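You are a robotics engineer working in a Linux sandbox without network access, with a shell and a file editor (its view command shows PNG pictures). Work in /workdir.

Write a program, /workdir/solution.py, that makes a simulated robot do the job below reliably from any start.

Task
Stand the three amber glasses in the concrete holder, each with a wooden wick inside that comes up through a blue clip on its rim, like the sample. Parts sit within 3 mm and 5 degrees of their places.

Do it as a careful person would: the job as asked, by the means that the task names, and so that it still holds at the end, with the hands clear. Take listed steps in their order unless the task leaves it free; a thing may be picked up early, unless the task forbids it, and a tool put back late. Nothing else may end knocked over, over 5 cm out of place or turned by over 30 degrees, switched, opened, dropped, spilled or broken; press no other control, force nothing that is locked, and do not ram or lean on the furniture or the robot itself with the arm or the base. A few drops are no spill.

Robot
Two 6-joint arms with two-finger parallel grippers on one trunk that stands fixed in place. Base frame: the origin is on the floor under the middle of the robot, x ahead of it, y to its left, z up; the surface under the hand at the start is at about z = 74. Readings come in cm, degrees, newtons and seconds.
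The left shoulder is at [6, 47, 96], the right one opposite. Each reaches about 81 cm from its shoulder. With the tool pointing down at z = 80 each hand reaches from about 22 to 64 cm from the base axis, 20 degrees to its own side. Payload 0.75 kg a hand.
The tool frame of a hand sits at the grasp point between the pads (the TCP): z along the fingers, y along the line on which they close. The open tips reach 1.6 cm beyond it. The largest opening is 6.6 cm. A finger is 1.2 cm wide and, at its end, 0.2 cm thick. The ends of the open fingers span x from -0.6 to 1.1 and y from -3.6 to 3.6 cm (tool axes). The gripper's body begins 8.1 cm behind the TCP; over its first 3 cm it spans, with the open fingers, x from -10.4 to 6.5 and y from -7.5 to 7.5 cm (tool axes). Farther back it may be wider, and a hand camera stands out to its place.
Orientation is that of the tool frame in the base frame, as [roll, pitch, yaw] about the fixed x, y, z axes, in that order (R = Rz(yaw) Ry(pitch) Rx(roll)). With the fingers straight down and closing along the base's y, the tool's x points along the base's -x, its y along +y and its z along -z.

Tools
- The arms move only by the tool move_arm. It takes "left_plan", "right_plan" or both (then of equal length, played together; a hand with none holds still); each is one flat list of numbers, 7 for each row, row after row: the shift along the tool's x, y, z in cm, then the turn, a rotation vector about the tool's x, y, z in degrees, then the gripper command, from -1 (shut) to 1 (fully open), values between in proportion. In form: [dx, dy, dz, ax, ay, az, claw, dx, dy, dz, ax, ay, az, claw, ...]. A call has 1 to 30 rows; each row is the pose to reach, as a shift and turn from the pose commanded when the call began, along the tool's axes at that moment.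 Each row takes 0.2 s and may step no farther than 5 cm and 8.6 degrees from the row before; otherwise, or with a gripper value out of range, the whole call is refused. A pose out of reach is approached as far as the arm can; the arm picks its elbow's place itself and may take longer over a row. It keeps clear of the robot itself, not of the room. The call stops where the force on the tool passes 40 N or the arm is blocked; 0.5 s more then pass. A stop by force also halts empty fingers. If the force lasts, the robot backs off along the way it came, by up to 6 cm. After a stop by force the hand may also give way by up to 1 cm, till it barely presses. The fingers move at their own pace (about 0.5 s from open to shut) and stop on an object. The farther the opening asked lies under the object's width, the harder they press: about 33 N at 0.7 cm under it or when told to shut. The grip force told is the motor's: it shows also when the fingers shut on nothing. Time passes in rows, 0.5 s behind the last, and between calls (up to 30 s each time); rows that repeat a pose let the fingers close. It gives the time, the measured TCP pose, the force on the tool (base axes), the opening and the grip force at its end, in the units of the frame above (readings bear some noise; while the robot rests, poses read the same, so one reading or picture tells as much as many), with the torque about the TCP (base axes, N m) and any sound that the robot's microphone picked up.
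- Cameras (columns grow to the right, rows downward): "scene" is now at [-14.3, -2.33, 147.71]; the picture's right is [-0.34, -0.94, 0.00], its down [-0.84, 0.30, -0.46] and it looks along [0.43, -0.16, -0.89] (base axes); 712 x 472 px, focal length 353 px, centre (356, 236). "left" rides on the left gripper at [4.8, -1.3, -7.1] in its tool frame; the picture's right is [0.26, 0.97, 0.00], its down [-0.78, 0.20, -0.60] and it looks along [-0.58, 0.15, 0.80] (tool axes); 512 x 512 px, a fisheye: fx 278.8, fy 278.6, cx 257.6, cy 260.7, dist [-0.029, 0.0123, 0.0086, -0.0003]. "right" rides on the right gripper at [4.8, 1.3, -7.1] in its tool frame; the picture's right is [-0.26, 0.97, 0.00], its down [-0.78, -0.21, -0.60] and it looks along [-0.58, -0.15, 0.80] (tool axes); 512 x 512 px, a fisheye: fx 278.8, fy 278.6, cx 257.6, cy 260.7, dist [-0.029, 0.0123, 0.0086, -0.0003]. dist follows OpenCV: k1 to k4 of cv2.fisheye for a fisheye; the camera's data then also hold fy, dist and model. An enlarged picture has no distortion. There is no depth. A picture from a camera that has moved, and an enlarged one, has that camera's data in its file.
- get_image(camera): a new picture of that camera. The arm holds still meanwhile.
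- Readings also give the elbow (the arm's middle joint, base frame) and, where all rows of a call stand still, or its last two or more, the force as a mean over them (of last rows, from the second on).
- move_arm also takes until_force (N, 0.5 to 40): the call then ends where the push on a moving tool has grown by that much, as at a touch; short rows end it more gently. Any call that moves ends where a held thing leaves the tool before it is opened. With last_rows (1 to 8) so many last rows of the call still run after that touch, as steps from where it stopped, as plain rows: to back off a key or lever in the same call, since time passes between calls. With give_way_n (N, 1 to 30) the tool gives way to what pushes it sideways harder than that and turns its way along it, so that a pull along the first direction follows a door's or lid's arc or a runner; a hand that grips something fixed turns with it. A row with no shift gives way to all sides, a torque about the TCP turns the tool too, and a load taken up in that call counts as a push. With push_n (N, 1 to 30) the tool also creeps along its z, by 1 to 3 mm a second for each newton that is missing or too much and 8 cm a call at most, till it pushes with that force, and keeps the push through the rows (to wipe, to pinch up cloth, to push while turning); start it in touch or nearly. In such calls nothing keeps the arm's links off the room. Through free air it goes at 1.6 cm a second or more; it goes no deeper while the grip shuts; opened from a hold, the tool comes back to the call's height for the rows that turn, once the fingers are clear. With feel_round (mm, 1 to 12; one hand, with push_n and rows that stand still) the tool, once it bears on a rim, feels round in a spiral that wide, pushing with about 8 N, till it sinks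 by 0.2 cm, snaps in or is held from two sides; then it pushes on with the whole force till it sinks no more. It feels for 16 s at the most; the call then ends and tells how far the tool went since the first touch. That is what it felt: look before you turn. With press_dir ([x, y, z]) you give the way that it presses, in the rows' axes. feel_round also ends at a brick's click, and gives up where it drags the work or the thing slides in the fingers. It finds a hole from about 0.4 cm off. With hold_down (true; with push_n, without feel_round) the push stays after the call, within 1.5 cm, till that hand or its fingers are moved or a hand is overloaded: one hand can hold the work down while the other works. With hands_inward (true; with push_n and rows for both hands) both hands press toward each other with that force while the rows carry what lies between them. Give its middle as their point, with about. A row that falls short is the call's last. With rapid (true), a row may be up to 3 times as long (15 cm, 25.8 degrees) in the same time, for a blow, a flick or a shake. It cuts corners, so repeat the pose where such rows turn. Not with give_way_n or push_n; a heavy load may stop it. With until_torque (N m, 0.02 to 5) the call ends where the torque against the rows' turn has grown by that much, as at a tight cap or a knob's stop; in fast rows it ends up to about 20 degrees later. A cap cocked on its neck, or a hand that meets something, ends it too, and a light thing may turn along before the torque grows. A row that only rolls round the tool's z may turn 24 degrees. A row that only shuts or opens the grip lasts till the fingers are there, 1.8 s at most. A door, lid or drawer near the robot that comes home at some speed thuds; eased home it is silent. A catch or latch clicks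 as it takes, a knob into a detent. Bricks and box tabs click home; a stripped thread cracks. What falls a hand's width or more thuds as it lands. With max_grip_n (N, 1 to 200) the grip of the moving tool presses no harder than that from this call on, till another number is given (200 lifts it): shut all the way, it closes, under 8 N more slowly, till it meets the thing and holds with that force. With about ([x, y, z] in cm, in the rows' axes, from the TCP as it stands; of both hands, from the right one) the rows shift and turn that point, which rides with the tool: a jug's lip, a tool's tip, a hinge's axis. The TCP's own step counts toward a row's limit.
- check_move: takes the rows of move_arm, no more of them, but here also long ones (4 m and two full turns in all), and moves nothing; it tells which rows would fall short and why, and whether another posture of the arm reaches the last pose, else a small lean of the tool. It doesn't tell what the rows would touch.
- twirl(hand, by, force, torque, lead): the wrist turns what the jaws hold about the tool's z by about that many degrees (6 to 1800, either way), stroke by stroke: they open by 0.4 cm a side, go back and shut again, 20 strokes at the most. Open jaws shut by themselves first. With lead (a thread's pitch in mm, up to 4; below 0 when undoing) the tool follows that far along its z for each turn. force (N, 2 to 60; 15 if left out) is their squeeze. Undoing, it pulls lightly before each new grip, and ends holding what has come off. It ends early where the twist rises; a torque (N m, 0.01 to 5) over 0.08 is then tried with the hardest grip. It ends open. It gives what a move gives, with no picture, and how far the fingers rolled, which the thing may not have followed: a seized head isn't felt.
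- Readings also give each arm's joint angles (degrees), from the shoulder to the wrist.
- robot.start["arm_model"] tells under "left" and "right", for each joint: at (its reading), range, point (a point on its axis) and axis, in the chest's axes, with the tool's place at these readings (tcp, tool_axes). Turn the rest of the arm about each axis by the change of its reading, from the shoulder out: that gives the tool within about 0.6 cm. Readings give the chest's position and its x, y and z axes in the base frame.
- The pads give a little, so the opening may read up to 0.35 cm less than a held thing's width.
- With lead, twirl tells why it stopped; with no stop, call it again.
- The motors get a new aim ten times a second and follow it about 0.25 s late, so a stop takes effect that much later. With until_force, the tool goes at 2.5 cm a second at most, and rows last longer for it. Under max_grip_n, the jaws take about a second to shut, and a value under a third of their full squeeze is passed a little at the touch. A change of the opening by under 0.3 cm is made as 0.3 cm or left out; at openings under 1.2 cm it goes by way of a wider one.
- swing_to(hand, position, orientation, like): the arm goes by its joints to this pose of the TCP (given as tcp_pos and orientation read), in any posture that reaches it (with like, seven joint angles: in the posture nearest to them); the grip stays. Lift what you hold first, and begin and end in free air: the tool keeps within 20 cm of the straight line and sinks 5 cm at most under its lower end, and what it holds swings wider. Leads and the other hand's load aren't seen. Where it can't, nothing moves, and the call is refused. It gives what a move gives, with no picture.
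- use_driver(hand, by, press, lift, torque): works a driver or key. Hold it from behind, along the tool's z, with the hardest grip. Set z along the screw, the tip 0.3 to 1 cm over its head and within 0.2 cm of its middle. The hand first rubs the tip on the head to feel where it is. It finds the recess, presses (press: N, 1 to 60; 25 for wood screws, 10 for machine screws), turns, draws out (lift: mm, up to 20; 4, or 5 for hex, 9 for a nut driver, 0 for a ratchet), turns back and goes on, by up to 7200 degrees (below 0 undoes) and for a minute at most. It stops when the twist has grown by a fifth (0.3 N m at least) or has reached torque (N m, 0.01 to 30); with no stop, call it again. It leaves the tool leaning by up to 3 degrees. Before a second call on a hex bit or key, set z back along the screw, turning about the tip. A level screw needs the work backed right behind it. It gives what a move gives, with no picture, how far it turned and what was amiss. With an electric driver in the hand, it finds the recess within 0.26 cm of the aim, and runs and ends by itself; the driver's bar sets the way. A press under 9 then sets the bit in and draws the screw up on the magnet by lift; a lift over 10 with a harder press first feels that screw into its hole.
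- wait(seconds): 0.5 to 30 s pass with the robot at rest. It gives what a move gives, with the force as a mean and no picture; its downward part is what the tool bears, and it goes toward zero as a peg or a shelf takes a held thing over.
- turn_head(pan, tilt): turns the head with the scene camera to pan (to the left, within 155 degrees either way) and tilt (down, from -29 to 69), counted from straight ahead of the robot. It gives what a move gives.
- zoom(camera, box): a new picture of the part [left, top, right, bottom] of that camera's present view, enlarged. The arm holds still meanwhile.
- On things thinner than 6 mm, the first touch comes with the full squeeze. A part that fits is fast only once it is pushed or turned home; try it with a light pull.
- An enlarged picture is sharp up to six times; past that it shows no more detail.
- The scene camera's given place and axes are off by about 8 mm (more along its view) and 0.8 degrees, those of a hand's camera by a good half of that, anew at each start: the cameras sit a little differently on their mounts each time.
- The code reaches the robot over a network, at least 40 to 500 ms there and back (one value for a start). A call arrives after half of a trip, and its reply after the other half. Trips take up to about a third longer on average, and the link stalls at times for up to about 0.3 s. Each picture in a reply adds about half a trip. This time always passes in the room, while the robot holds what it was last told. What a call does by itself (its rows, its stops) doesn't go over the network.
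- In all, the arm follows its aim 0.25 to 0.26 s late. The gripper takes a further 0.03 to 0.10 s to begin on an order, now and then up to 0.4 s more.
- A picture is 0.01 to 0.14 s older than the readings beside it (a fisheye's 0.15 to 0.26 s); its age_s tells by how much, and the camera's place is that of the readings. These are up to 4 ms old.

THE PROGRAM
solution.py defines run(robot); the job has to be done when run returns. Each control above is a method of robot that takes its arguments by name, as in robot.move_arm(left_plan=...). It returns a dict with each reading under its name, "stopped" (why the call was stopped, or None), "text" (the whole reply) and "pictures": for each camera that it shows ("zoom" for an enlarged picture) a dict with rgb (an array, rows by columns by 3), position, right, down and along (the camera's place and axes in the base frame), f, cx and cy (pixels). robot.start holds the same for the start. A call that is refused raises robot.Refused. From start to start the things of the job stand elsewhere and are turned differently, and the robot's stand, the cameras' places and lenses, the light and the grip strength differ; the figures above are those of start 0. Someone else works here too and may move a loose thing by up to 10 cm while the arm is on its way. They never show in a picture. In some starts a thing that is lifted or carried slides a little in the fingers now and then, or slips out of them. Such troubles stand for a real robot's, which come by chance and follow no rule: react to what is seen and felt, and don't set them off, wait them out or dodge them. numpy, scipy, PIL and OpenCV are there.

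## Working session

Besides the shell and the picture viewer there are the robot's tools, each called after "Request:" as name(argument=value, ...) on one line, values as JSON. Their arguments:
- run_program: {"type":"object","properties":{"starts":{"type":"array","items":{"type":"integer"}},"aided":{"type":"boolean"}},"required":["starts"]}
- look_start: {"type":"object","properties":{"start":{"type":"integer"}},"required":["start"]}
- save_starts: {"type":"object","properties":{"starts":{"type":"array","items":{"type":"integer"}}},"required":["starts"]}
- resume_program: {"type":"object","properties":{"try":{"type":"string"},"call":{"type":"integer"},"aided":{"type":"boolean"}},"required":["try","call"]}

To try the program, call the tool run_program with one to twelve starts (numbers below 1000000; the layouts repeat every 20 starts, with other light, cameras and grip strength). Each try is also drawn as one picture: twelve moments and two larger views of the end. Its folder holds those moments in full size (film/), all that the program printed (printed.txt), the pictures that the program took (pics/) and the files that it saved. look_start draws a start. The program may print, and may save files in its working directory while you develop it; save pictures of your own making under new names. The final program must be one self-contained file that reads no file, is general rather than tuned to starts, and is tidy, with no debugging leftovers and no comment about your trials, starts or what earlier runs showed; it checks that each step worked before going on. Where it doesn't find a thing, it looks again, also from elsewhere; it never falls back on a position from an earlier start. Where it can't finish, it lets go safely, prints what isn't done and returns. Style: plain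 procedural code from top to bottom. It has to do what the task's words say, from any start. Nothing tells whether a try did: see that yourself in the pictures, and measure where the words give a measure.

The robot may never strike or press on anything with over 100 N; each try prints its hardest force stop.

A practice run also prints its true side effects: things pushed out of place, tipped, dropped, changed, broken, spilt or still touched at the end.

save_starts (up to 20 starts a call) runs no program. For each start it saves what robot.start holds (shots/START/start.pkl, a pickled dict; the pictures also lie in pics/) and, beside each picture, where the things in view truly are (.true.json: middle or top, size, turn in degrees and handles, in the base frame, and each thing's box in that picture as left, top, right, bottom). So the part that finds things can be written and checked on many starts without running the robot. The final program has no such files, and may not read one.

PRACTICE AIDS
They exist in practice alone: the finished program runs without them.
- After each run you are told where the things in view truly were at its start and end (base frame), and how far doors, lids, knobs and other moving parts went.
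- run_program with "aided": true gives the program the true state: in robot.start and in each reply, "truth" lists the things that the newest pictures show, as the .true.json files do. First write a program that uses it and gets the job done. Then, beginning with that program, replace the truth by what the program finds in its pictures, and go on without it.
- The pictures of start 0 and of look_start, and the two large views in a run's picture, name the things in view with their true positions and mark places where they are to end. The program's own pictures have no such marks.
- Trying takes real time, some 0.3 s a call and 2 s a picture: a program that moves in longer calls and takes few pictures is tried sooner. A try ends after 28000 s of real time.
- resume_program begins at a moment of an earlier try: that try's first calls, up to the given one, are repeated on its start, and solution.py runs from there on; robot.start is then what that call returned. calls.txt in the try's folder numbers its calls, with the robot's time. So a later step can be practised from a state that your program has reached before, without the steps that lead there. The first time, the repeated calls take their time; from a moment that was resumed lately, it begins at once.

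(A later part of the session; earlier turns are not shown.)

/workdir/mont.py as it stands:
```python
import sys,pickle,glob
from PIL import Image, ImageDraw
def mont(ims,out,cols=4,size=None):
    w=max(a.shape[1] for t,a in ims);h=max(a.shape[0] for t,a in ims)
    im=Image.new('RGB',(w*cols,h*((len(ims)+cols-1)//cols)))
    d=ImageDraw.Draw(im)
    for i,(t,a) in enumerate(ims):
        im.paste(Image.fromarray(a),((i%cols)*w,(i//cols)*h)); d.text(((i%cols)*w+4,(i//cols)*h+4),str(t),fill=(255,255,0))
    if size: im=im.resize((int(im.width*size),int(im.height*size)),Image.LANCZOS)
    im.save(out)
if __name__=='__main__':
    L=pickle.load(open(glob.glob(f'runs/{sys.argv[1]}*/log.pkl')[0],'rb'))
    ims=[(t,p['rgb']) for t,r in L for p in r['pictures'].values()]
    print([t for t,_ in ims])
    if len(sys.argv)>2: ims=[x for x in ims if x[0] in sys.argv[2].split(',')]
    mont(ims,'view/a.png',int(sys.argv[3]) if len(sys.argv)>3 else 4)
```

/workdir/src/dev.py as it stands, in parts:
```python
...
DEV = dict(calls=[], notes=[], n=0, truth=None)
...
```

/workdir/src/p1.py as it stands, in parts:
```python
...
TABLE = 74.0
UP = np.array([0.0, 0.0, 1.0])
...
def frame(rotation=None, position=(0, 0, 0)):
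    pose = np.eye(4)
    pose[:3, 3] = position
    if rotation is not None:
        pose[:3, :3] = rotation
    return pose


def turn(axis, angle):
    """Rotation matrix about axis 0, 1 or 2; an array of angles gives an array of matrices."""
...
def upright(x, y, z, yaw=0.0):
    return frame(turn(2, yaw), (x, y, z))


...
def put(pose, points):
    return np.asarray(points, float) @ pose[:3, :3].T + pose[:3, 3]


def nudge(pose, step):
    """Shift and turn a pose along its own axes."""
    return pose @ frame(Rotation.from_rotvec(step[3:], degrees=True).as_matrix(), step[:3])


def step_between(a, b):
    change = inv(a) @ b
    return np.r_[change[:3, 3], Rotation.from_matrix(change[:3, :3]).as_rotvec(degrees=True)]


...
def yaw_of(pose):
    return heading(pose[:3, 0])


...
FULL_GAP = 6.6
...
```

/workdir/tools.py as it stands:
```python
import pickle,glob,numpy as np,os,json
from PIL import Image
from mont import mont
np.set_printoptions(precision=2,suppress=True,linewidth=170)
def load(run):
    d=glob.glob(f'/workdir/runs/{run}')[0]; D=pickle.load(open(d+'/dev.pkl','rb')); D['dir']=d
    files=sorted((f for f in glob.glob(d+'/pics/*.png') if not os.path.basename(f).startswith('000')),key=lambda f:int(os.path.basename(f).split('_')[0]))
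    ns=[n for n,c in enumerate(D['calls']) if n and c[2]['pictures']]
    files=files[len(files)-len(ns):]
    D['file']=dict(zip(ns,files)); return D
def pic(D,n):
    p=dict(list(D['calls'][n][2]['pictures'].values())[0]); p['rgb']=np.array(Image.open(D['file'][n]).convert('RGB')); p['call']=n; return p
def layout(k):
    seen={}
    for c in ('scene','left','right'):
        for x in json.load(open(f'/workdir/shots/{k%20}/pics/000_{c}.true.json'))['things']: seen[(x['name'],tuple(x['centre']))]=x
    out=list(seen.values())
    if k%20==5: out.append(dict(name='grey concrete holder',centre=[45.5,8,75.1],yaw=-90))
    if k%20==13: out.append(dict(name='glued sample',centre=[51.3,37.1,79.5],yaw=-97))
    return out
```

View /workdir/view/a.png

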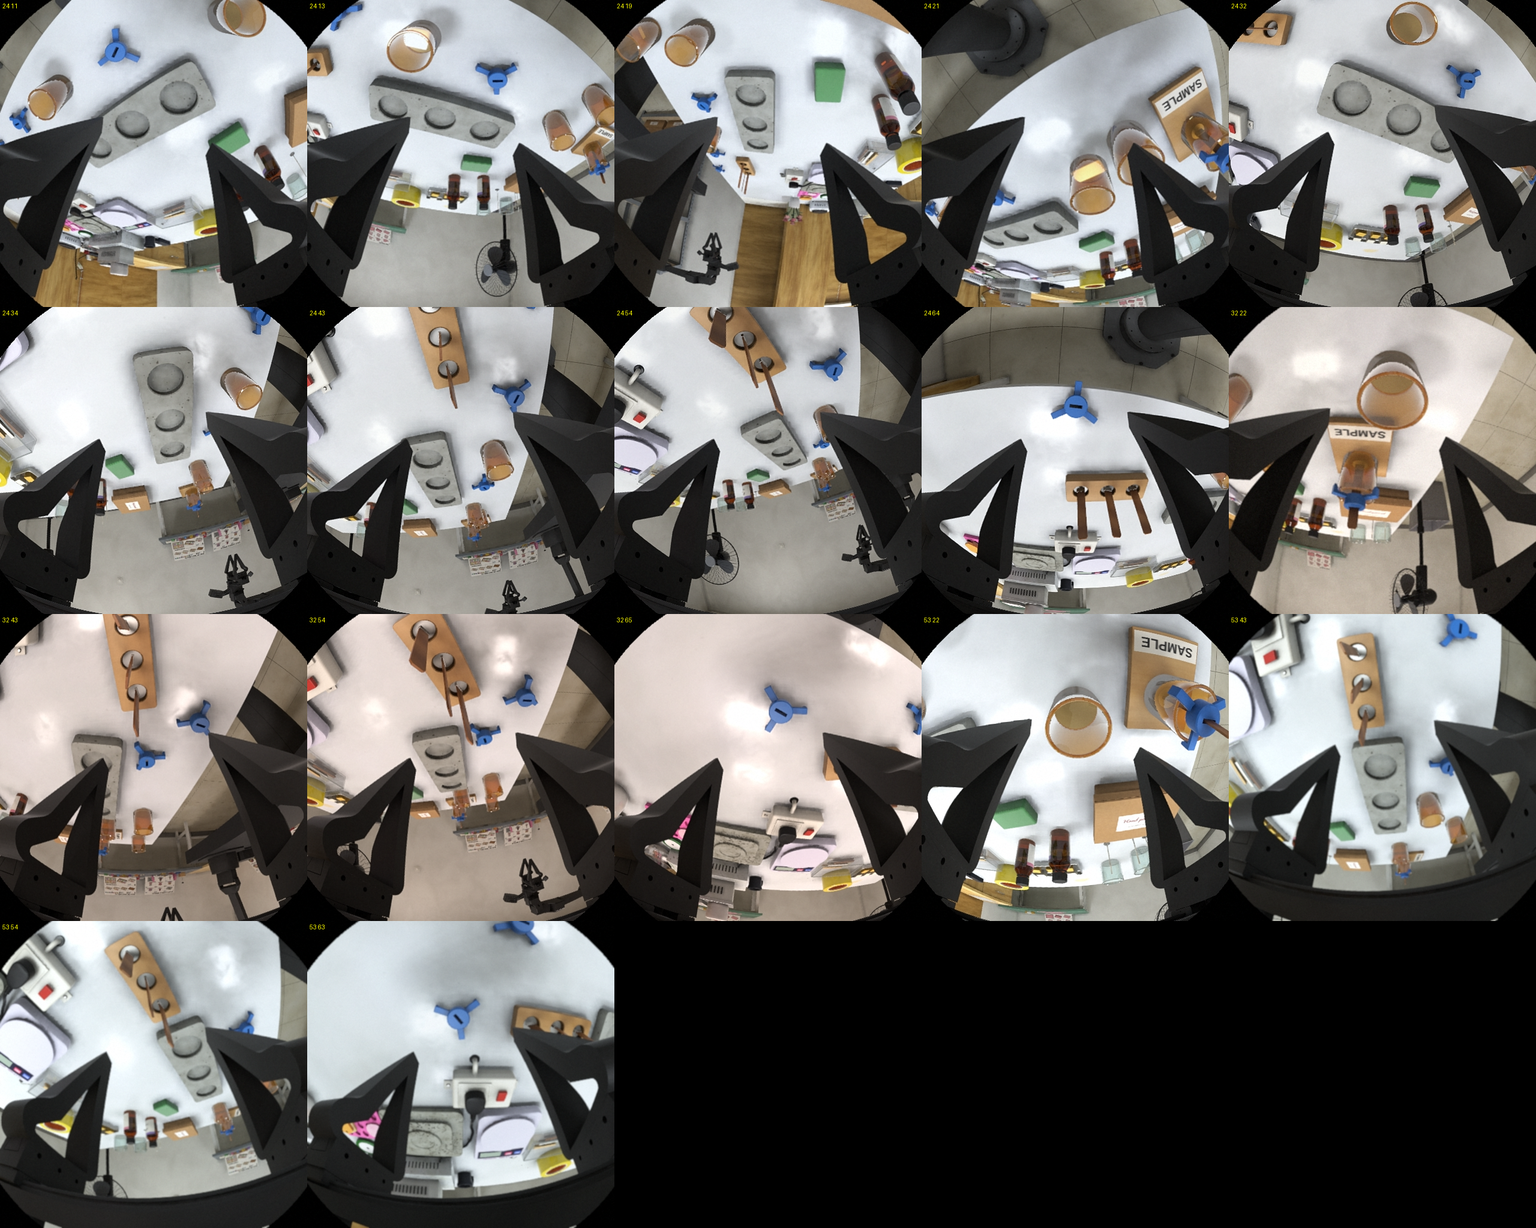

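```bash
cd /workdir && cat > src/p2.py <<'E'
# ---------------------------------------------------------------- shapes
# Every thing has its origin in the middle of its top. An outline is a set of edge points, each
# with its direction, its outward side and the colour contrast to be expected across it.

HEIGHT = dict(holder=2.2, glass=5.8, wick=9.3, clip=2.2)
POCKETS = (-8.0, 0.0, 8.0)
POCKET_DEPTH = 1.0
GLASS_RADIUS = 2.5
GLASS_FLOOR = 0.6
RACK_FLOOR = 0.8
CLIP_ON_RIM = 1.4                     # from the clip's top down to where it bears

DARKER = -np.ones(3) / 3
AMBER = np.array([1.0, 0.0, -1.0])
WOOD = np.array([0.9, -1.1, -0.1])
ANY_COLOUR = np.zeros(3)

SIZE = dict(holder=[12.27, 3.88, 2.54], glass=[2.5, 2.3, 2.3, 5.2, 2.5], wick=[0.6, 0.125, 0.2, 0.35, 8.4, 1.1, 9.17],
            clip=[1.36, 1.4, 1.01, 0.39, 3.11, 2.6, 1.79, 2.88, 0.75, 0.195],
            fingers=[-0.12, 0.854, -0.013, 0.159, 1.575, -1.92, 1.88, 0.48, 2.35])


def join(outlines):
    return [np.concatenate(column) for column in zip(*outlines)]


def circle(radius, z, count=32, x=0.0):
    angle = np.arange(count) * 2 * np.pi / count
    return np.stack([x + radius * np.cos(angle), radius * np.sin(angle), np.full(count, z)], 1)


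def box(xs, ys, zs):
    return np.array([(x, y, z) for x in xs for y in ys for z in zs], float)


def ring_edge(radius, z, contrast, count=60, x=0.0):
    outward = circle(1, 0, count)
    return circle(radius, z, count, x), np.cross(UP, outward), outward, np.tile(contrast, (count, 1))


def straight_edge(a, b, outward, contrast, count):
    a, b = np.array(a, float), np.array(b, float)
    points = a + (b - a) * (np.arange(count)[:, None] + 0.5) / count
    return [points] + [np.tile(v, (count, 1)) for v in ((b - a) / norm(b - a), outward, contrast)]


def silhouette(solids, eye, contrast, pitch, covers=()):
    """Outline of a union of convex solids as seen from the eye, less what the covers hide."""
    ahead = np.concatenate(solids).mean(0) - eye
    ahead /= norm(ahead)
    across = np.linalg.svd(ahead[None])[2][1:]
    hulls = []
    for corners in list(solids) + list(covers):
        flat = (corners - eye) @ across.T / ((corners - eye) @ ahead)[:, None]
        order = cv2.convexHull(np.float32(flat * 1000), returnPoints=False)[:, 0]
        flat, sides = flat[order], flat[np.roll(order, -1)] - flat[order]
        normals = sides[:, ::-1] * [1, -1] / norm(sides, axis=1)[:, None]
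        hulls.append((corners[order], flat, normals, norm(sides, axis=1)))
    outlines = []
    for i, (corners, _, normals, lengths) in enumerate(hulls[:len(solids)]):
        ends = np.r_[0, np.cumsum(lengths)]
        run = np.arange(0, ends[-1], pitch / norm(corners.mean(0) - eye))
        k = np.searchsorted(ends, run, 'right') - 1
        along, outward = (np.roll(corners, -1, 0) - corners)[k], normals[k] @ across
        points = corners[k] + along * ((run - ends[k]) / lengths[k])[:, None]
        beside = points + 0.03 * outward - eye
        beside = beside @ across.T / (beside @ ahead)[:, None]
        free = np.ones(len(points), bool)
        for _, flat, walls, _ in hulls[:i] + hulls[i + 1:]:
            free &= (beside @ walls.T > (flat * walls).sum(1)).any(1)
        along = along / norm(along, axis=1)[:, None]
        outlines.append((points[free], along[free], outward[free], np.tile(contrast, (free.sum(), 1))))
    return join(outlines)


def holder_outline(eye):
    a, b, r = SIZE['holder']
    outlines = [ring_edge(r, 0, DARKER / 0.08, x=x) for x in POCKETS]
    for s in (-1, 1):
        # A side that faces the eye is darker than the top, and the top is darker than the table.
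        outlines.append(straight_edge((-11.5, s * b, 0), (11.5, s * b, 0), (0, s, 0),
                                      DARKER / 0.08 * np.sign(b - s * eye[1]), 70))
        outlines.append(straight_edge((s * a, -3, 0), (s * a, 3, 0), (s, 0, 0),
                                      DARKER / 0.08 * np.sign(a - s * eye[0]), 24))
    return join(outlines)


def glass_outline(eye):
    outer, inner, floor, depth, foot = SIZE['glass']
    return join([ring_edge(outer, 0, AMBER / 0.15, 90), ring_edge(inner, 0, -AMBER / 0.15, 90)])


def wick_outline(eye):
    w, t, cut, drop, length, disc, depth = SIZE['wick']
    strip = np.r_[box((-w, w), (-t, t), (-length, -drop)), box((cut - w, w - cut), (-t, t), (0,))]
    return silhouette([strip], eye, WOOD / 0.08, 0.06)


def clip_outline(eye):
    hub, under, top, w, reach, inner, knee, toe, a, b = SIZE['clip']
    solids = [np.r_[circle(hub, -under), circle(hub, -0.08), circle(hub - 0.08, 0)]]
    hook = np.r_[box((-w, w), (inner, reach), (-top, -knee)), box((-w, w), (toe, reach), (-2.2,))]
    for angle in (0, 120, 240):
        solids += [solid @ turn(2, angle).T for solid in (box((-w, w), (1, reach), (-under, -top)), hook)]
    return silhouette(solids, eye, -AMBER / 0.2, 0.08)


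def finger_outline(eye):
    xa, xb, ya, yb, z, xc, xd, yc, yd = SIZE['fingers']
    finger = np.r_[box((xa, xb), (ya, yb), (z,)), box((xc, xd), (yc, yd), (-3.5,))] + [0, FULL_GAP / 2, 0]
    outline = join([silhouette([finger * [1, s, 1]], eye, DARKER / 0.25, 0.06) for s in (-1, 1)])
    return [column[outline[0][:, 2] > -2.6] for column in outline]


OUTLINE = dict(holder=holder_outline, glass=glass_outline, wick=wick_outline, clip=clip_outline)


# ---------------------------------------------------------------- pictures

def make_view(picture, camera):
    """A picture with its camera's pose; colours are taken relative to the white of the table."""
    rgb = cv2.GaussianBlur(picture['rgb'].astype(np.float32), (0, 0), 0.7)
    brightness = rgb.mean(2)
    rgb /= np.median(rgb[brightness >= np.percentile(brightness, 75)], axis=0)
    black = (rgb.max(2) < 0.36) & (np.ptp(rgb, axis=2) < 0.07)
    black = cv2.morphologyEx(black.astype(np.uint8), cv2.MORPH_OPEN, np.ones((11, 11)))
    clear = cv2.erode(1 - black, np.ones((7, 7)), borderValue=0).astype(np.float32)
    return dict(picture, rgb=rgb, clear=clear, camera=camera)


def project(view, points):
    """Pixels of points in the base frame."""
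    local = (points - view['camera'][:3, 3]) @ view['camera'][:3, :3]
    if view.get('model') == 'fisheye':
        radius = norm(local[..., :2], axis=-1) + 1e-9
        angle = np.arctan2(radius, local[..., 2])
        scale = angle * np.polyval([*view['dist'][::-1], 1], np.minimum(angle, 1.3) ** 2) / radius
    else:
        scale = 1 / np.maximum(local[..., 2], 1e-3)
    return local[..., :2] * scale[..., None] * [view['f'], view.get('fy', view['f'])] + [view['cx'], view['cy']]


def sample(image, pixels):
    return cv2.remap(image, np.float32(pixels), None, cv2.INTER_LINEAR, borderMode=cv2.BORDER_CONSTANT)


def covered(view, solids):
    """The view with the places of some convex solids left out."""
    clear = view['clear'].copy()
    for solid in solids:
        cv2.fillConvexPoly(clear, cv2.convexHull(np.int32(project(view, solid))), 0)
    return dict(view, clear=clear)


def fit(view, outline, guess, doubt, search):
    """Draw an outline onto the edges of a picture.

    The doubt says how far the guess may be off along and about each of its axes, the search how far
    (cm) edges are sought. Gives the pose and the share of the visible outline that lies on edges.
    """
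    pose, stiffness = guess, np.diag(1 / np.square(np.array(doubt, float)))
    widest = max(search * view['f'] / norm(guess[:3, 3] - view['camera'][:3, 3]), 2)
    for spread in np.r_[np.geomspace(widest, 1.2, int(2.5 * np.log(widest)) + 1), 1, 1]:
        points, along, outward, contrast = outline(put(inv(pose), view['camera'][:3, 3]))
        pixels = project(view, put(pose, points))
        normal = (project(view, put(pose, points + 0.01 * along)) - pixels)[:, ::-1] * [1, -1]
        normal *= np.sign((normal * (project(view, put(pose, points + 0.01 * outward)) - pixels)).sum(1))[:, None]
        normal /= norm(normal, axis=1)[:, None] + 1e-12

        offsets = np.arange(-int(5 * spread) - 8, int(5 * spread) + 9) / 2
        spots = pixels[:, None] + offsets[:, None] * normal[:, None]
        colours, clear = sample(view['rgb'], spots), sample(view['clear'], spots) > 0.99
        change = (colours[:, :-4] - colours[:, 4:]) / (colours[:, abs(offsets) < 4].mean(1, keepdims=True) + 0.1)
        strength = np.where(contrast.any(1)[:, None], (change * contrast[:, None]).sum(2), norm(change, axis=2) / 0.15)
        before, here, after = strength[:, :-2], strength[:, 1:-1], strength[:, 2:]
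        edges = np.clip(here, 0, 1) ** 2 * (here >= before) * (here > after) * clear[:, 3:-3]
        places = offsets[3:-3] + 0.25 * np.clip((before - after) / np.minimum(before - 2 * here + after, -1e-9), -1, 1)

        slopes = np.stack([((project(view, put(nudge(pose, 1e-3 * axis), points)) - pixels) * normal).sum(1) / 1e-3
                           for axis in np.eye(6)], 1)
        strayed, step = step_between(guess, pose), np.zeros(6)
        for _ in range(4):
            pull = edges * np.exp(-0.5 * ((places - (slopes @ step)[:, None]) / spread) ** 2)
            total = pull.sum(1)
            trust = total / (total + 0.15)
            weighted = slopes.T * trust / (2 * spread) ** 2
            aims = (pull * places).sum(1) / (total + 1e-9)
            step = np.linalg.solve(weighted @ slopes + stiffness, weighted @ aims - stiffness @ strayed)
        pose = nudge(pose, step)
    seen = clear[:, len(offsets) // 2]
    view['fit'] = dict(pixels=pixels, normal=normal, trust=trust, seen=seen, miss=aims - slopes @ step, slopes=slopes, points=points, outline=outline)  # DEV
    return pose, (trust[seen] > 0.6).sum() / max(seen.sum(), 0.3 * len(seen))


# ---------------------------------------------------------------- finding things

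def grid(centre, half, cell):
    xs, ys = (c + np.arange(-h, h + cell / 2, cell) for c, h in zip(centre, np.broadcast_to(half, 2)))
    return np.stack(np.meshgrid(xs, ys, [0.0], indexing='ij'), -1)[:, :, 0]


def colour_map(view, contrast):
    return np.log(view['rgb'] + 0.1) @ np.float32(contrast)


def peaks(scores, places, least, spacing):
    """The places of the best scores, best first, with their cells."""
    scores, found = scores.copy(), []
    while scores.max() > least and len(found) < 8:
        cell = np.unravel_index(scores.argmax(), scores.shape)
        found.append((places[cell], scores[cell], cell))
        scores[norm(places - places[cell], axis=2) < spacing] = least
    return found


def spot_holder(view, centre, half, yaws):
    """Rough pose of the holder, by matching its outline to the picture as seen from above."""
    cell, top = 0.25, TABLE + HEIGHT['holder']
    places = grid(centre, np.add(half, 14), cell) + top * UP
    pixels = project(view, places)
    slope = np.array(np.gradient(cv2.GaussianBlur(sample(colour_map(view, DARKER), pixels), (0, 0), 1.2)))
    slope *= (cv2.erode(sample(view['clear'], pixels), np.ones((5, 5))) > 0.99) / (norm(slope, axis=0) + 0.02)
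    best = []
    for yaw in yaws:
        points, _, outward, contrast = holder_outline(put(inv(upright(*centre[:2], top, yaw)), view['camera'][:3, 3]))
        rows, columns = np.int32(np.round(points @ turn(2, yaw).T / cell) + 56).T[:2]
        inward = outward @ turn(2, yaw).T * np.sign(contrast[:, :1])
        score = 0
        for axis in (0, 1):
            kernel = np.zeros((113, 113), np.float32)
            np.add.at(kernel, (rows, columns), inward[:, axis] / len(points))
            score = score + cv2.matchTemplate(slope[axis], kernel, cv2.TM_CCORR)
        row, column = np.unravel_index(score.argmax(), score.shape)
        best.append((score.max(), upright(*places[row + 56, column + 56], yaw)))
    return max(best, key=lambda entry: entry[0])[1]


def spot_glasses(view, centre, half, top):
    """Rims: thin rings that are more amber, darker or (in glare) brighter than both their sides."""
    cell, margin = 0.1, 30
    places = grid(centre, np.add(half, margin * cell), cell) + top * UP
    pixels = project(view, places)
    amber, dark = (sample(colour_map(view, contrast), pixels) for contrast in (AMBER, DARKER))
    maps = np.array([amber / 0.15, dark / 0.15, -dark / 0.1])
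    rows, columns = np.subtract(amber.shape, 2 * margin)
    score = 0
    for ray in circle(1, 0, 36):
        inner, rim, outer = (maps[:, a:a + rows, b:b + columns] for a, b in
                             (margin + np.int32(np.round(radius * ray[:2] / cell)) for radius in (2.1, 2.4, 2.7)))
        score = score + np.clip((rim - np.maximum(inner, outer)).max(0), 0, 1) / 36
    core = (slice(margin, -margin),) * 2
    score = score * np.clip(cv2.blur(amber, (31, 31))[core] / 0.15, 0, 1)
    return [(upright(*place), value) for place, value, _ in peaks(score, places[core], 0.3, 4)]


def spot_wicks(view, centre, half, top):
    """Wicks: upright brown strips that end at the given height."""
    places = grid(centre, half, 0.15) + top * UP
    sideways = np.cross(places - view['camera'][:3, 3], UP)
    sideways *= 0.95 / (norm(sideways, axis=2, keepdims=True) + 1e-9)
    wood, score = colour_map(view, WOOD), 0
    for z, weight in [(z, 1 / 8) for z in np.linspace(-7.5, -0.4, 8)] + [(0.5, -0.15), (1.2, -0.15)]:
        left, middle, right = (sample(wood, project(view, places + z * UP + s * sideways)) for s in (-1, 0, 1))
        score = score + weight * np.clip((middle - np.maximum(left, right)) / 0.3, 0, 1) * (middle > 0.45)
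    return [(upright(*place), value) for place, value, _ in peaks(cv2.blur(score, (2, 2)), places, 0.4, 2.5)]


def spot_clips(view, centre, half, top):
    """Clips: blue patches of the size of a hub and its arms."""
    places = grid(centre, np.add(half, 3), 0.15) + (top - 0.8) * UP
    blue = np.float32(sample(colour_map(view, -AMBER), project(view, places)) > 0.45)
    score = cv2.GaussianBlur(blue, (0, 0), 8)[20:-20, 20:-20]
    return [(upright(*place[:2], top), value) for place, value, _ in peaks(score, places[20:-20, 20:-20], 0.3, 4)]


SPOT = dict(glass=spot_glasses, wick=spot_wicks, clip=spot_clips)

E
cat >> tools.py <<'E'
import cv2
def src(*names):
    g={}
    exec(compile(''.join(open(f'/workdir/src/{n}.py').read() for n in names),'core','exec'),g); return g
def draw(p,fits,k=1,crop=None):
    a=cv2.resize(p['rgb'],None,fx=k,fy=k,interpolation=cv2.INTER_CUBIC) if k!=1 else p['rgb'].copy()
    for f in fits:
        for u,w,s in zip(f['pixels'],f['trust'],f['seen']):
            cv2.circle(a,(int(round((u[0]+.5)*k-.5)),int(round((u[1]+.5)*k-.5))),0,(0,255,0) if w>.6 else (255,0,0) if s else (255,255,0),-1)
    if crop:
        P=fits[0]['pixels']; c=((P.min(0)+P.max(0))/2*k).astype(int); a=np.pad(a,((crop,crop),(crop,crop),(0,0))); c=np.clip(c,0,512*k*5); a=a[c[1]:c[1]+2*crop,c[0]:c[0]+2*crop]
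    return a
def scene(D,n0=None):
    ns=[n for n,c in enumerate(D['calls']) if c[0]=='zoom' and c[1]['camera']=='scene' and (n0 is None or n>=n0)]
    ns=[n for i,n in enumerate(ns) if n-ns[0]==i]
    ps=[pic(D,n) for n in ns]; return dict(ps[0],rgb=np.concatenate([p['rgb'] for p in ps],1))
def cam(p):
    from scipy.spatial.transform import Rotation
    T=np.eye(4); T[:3,:3]=Rotation.from_matrix(np.stack([p['right'],p['down'],p['along']],1)).as_matrix(); T[:3,3]=p['position']; return T
E
cat > t_scene.py <<'E'
from tools import *
import time,sys
globals().update(src('p1','p2'))
for run in sys.argv[1:]:
  for d in sorted(glob.glob('runs/'+run)):
    D=load(os.path.basename(d)); k=int(d.split('start')[1]); p=scene(D); v=make_view(p,cam(p)); T=layout(k); t0=time.time()
    H=spot_holder(v,(45,0),(20,30),range(0,180,6)); H,q=fit(v,holder_outline,H,(2,2,.01,.01,.01,5),.6)
    Ht=[x['centre'] for x in T if 'holder' in x['name']][0]; sh=np.r_[np.array(Ht[:2])-H[:2,3],0]; v['camera']=frame(position=sh)@v['camera']
    print(k,'holder',sh[:2],round(yaw_of(H),1),round(q,2),round(time.time()-t0,1))
    for kind,top in(('glass',79.8),('wick',84.1),('clip',76.2)):
        t0=time.time(); F=SPOT[kind](v,(45,2),(23,55),top); C=np.array([x['centre'][:2] for x in T if x['name'].endswith(kind)]); S=[x['centre'][:2] for x in T if 'sample' in x['name']]
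        print('  ',kind,round(time.time()-t0,1),' '.join(f"{s:.2f}:"+(f"{norm(C-P[:2,3],axis=1).min():.1f}" if norm(C-P[:2,3],axis=1).min()<2.5 else 'S' if S and norm(S[0]-P[:2,3])<10 else f'X({P[0,3]-Ht[0]:.0f},{P[1,3]-Ht[1]:.0f})') for P,s in F))
E
python3 t_scene.py '009*' '010*'
```

```text
20 holder [-0.7   0.15] 90.7 0.53 0.3
   glass 0.5 0.95:0.1 0.89:0.5 0.82:0.5 0.54:S 0.39:X(20,-50) 0.38:S 0.33:X(2,16) 0.30:X(10,-27)
   wick 0.7 0.97:0.6 0.92:0.5 0.83:0.7 0.62:X(7,-19) 0.62:X(7,-24) 0.60:X(8,-27) 0.54:S 0.47:X(19,-54)
   clip 0.1 0.67:1.2 0.62:0.5 0.62:0.6 0.59:S
24 holder [0.08 1.35] 90.0 0.81 0.3
   glass 0.4 0.76:0.3 0.72:0.0 0.72:0.0 0.49:S 0.40:S 0.36:X(-16,-5) 0.33:X(-9,-24) 0.32:X(0,55)
   wick 0.6 1.00:0.4 0.96:0.3 0.94:0.4 0.62:X(-3,-24) 0.62:X(-3,-29) 0.62:X(-3,-33) 0.47:2.4 0.45:S
   clip 0.1 0.65:0.6 0.65:0.5 0.64:0.7 0.60:S
25 holder [-1.22  0.83] 90.0 0.45 0.1
   glass 0.3 0.95:0.2 0.91:0.3 0.91:0.4 0.39:S 0.35:S 0.30:X(-3,-23) 0.30:X(-18,27)
   wick 0.5 0.97:0.7 0.96:0.8 0.96:0.7 0.62:X(3,-28) 0.62:X(5,-24) 0.62:X(6,-20) 0.44:2.0 0.41:S
   clip 0.1 0.64:0.5 0.63:0.2 0.62:S 0.61:0.4
32 holder [-0.05 -1.24] 90.4 0.75 0.1
   glass 0.3 0.93:0.1 0.77:0.2 0.76:0.3 0.53:X(-17,28) 0.43:X(-6,16) 0.39:S 0.37:S 0.33:X(-15,10)
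   wick 0.4 0.99:0.5 0.98:0.4 0.97:0.4 0.62:X(-2,-21) 0.62:X(-0,-25) 0.62:X(1,-29) 0.46:2.5 0.44:2.2
   clip 0.1 0.67:S 0.66:0.7 0.65:0.5 0.58:0.5
33 holder [-0.36  0.75] 89.7 0.72 0.1
   glass 0.3 0.90:0.1 0.77:0.1 0.76:0.3 0.47:X(-6,23) 0.40:S 0.35:S 0.33:X(3,52) 0.31:X(-3,-18)
   wick 0.5 1.00:0.3 1.00:0.3 0.99:0.2 0.68:X(3,-27) 0.62:X(3,-23) 0.62:X(3,-18) 0.53:X(-2,-25) 0.50:X(6,-27)
   clip 0.1 0.68:0.7 0.65:0.5 0.63:0.7 0.62:S
39 holder [ 1.9  -0.69] 90.5 0.82 0.2
   glass 0.3 0.73:0.2 0.68:0.2 0.61:0.1 0.44:S 0.42:X(19,-50) 0.38:X(17,-57) 0.32:X(-16,25) 0.32:S
   wick 0.5 0.93:0.6 0.88:0.9 0.62:X(-3,-22) 0.50:X(-4,-19) 0.43:X(17,-52) 0.43:S
   clip 0.1 0.63:S 0.62:0.6 0.61:0.6 0.59:1.1
24 holder [0.08 1.59] 90.0 0.77 0.1
   glass 0.3 0.80:0.4 0.72:0.3 0.68:0.2 0.49:S 0.38:S 0.37:X(-16,-5) 0.31:X(-9,-24) 0.30:X(-9,-28)
   wick 0.4 1.00:0.4 0.96:0.3 0.96:0.9 0.75:2.1 0.62:X(-3,-24) 0.62:X(-3,-33) 0.48:2.4 0.46:S
   clip 0.1 0.65:0.7 0.64:0.5 0.63:0.7 0.60:S
32 holder [-0.08 -1.29] 90.3 0.77 0.1
   glass 0.3 0.82:0.1 0.72:0.3 0.69:0.3 0.51:X(-17,28) 0.41:X(-6,15) 0.38:S 0.37:S 0.33:X(-15,9)
   wick 0.5 0.99:0.5 0.98:0.4 0.96:0.5 0.62:X(-2,-21) 0.62:X(-1,-26) 0.62:X(1,-29) 0.49:2.1 0.48:2.4
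   clip 0.1 0.66:S 0.66:0.7 0.65:0.4 0.57:0.5
40 holder [-1.14 -0.22] 89.1 0.74 0.1
   glass 0.3 0.88:0.4 0.82:0.3 0.74:0.3 0.49:S 0.38:S 0.36:X(19,-50) 0.32:X(0,-19)
   wick 0.5 0.93:0.3 0.92:0.1 0.85:0.7 0.62:X(6,-20) 0.62:X(7,-24) 0.61:1.9 0.60:S 0.50:S
   clip 0.1 0.66:0.5 0.63:1.1 0.63:0.9 0.58:S
53 holder [-1.93 -0.41] 90.3 0.73 0.1
   glass 0.3 0.83:0.4 0.80:0.3 0.75:0.1 0.40:X(-6,23) 0.37:S 0.32:X(-3,-18)
   wick 0.5 1.00:0.7 1.00:0.6 0.99:0.5 0.75:X(4,-27) 0.69:X(4,-18) 0.62:X(4,-23) 0.50:2.5 0.48:X(6,-27)
   clip 0.1 0.68:1.1 0.66:0.8 0.64:0.9 0.62:S
59 holder [-1.4   1.16] 89.8 0.8 0.1
   glass 0.3 0.73:0.1 0.66:0.1 0.49:0.3 0.42:S 0.38:X(19,-51) 0.33:X(-3,16) 0.31:X(16,-58) 0.31:X(16,-47)
   wick 0.4 0.92:0.5 0.88:0.8 0.62:2.1 0.47:X(-5,-19) 0.42:S 0.41:0.9
   clip 0.1 0.63:0.4 0.60:0.5 0.60:S 0.59:0.7
```

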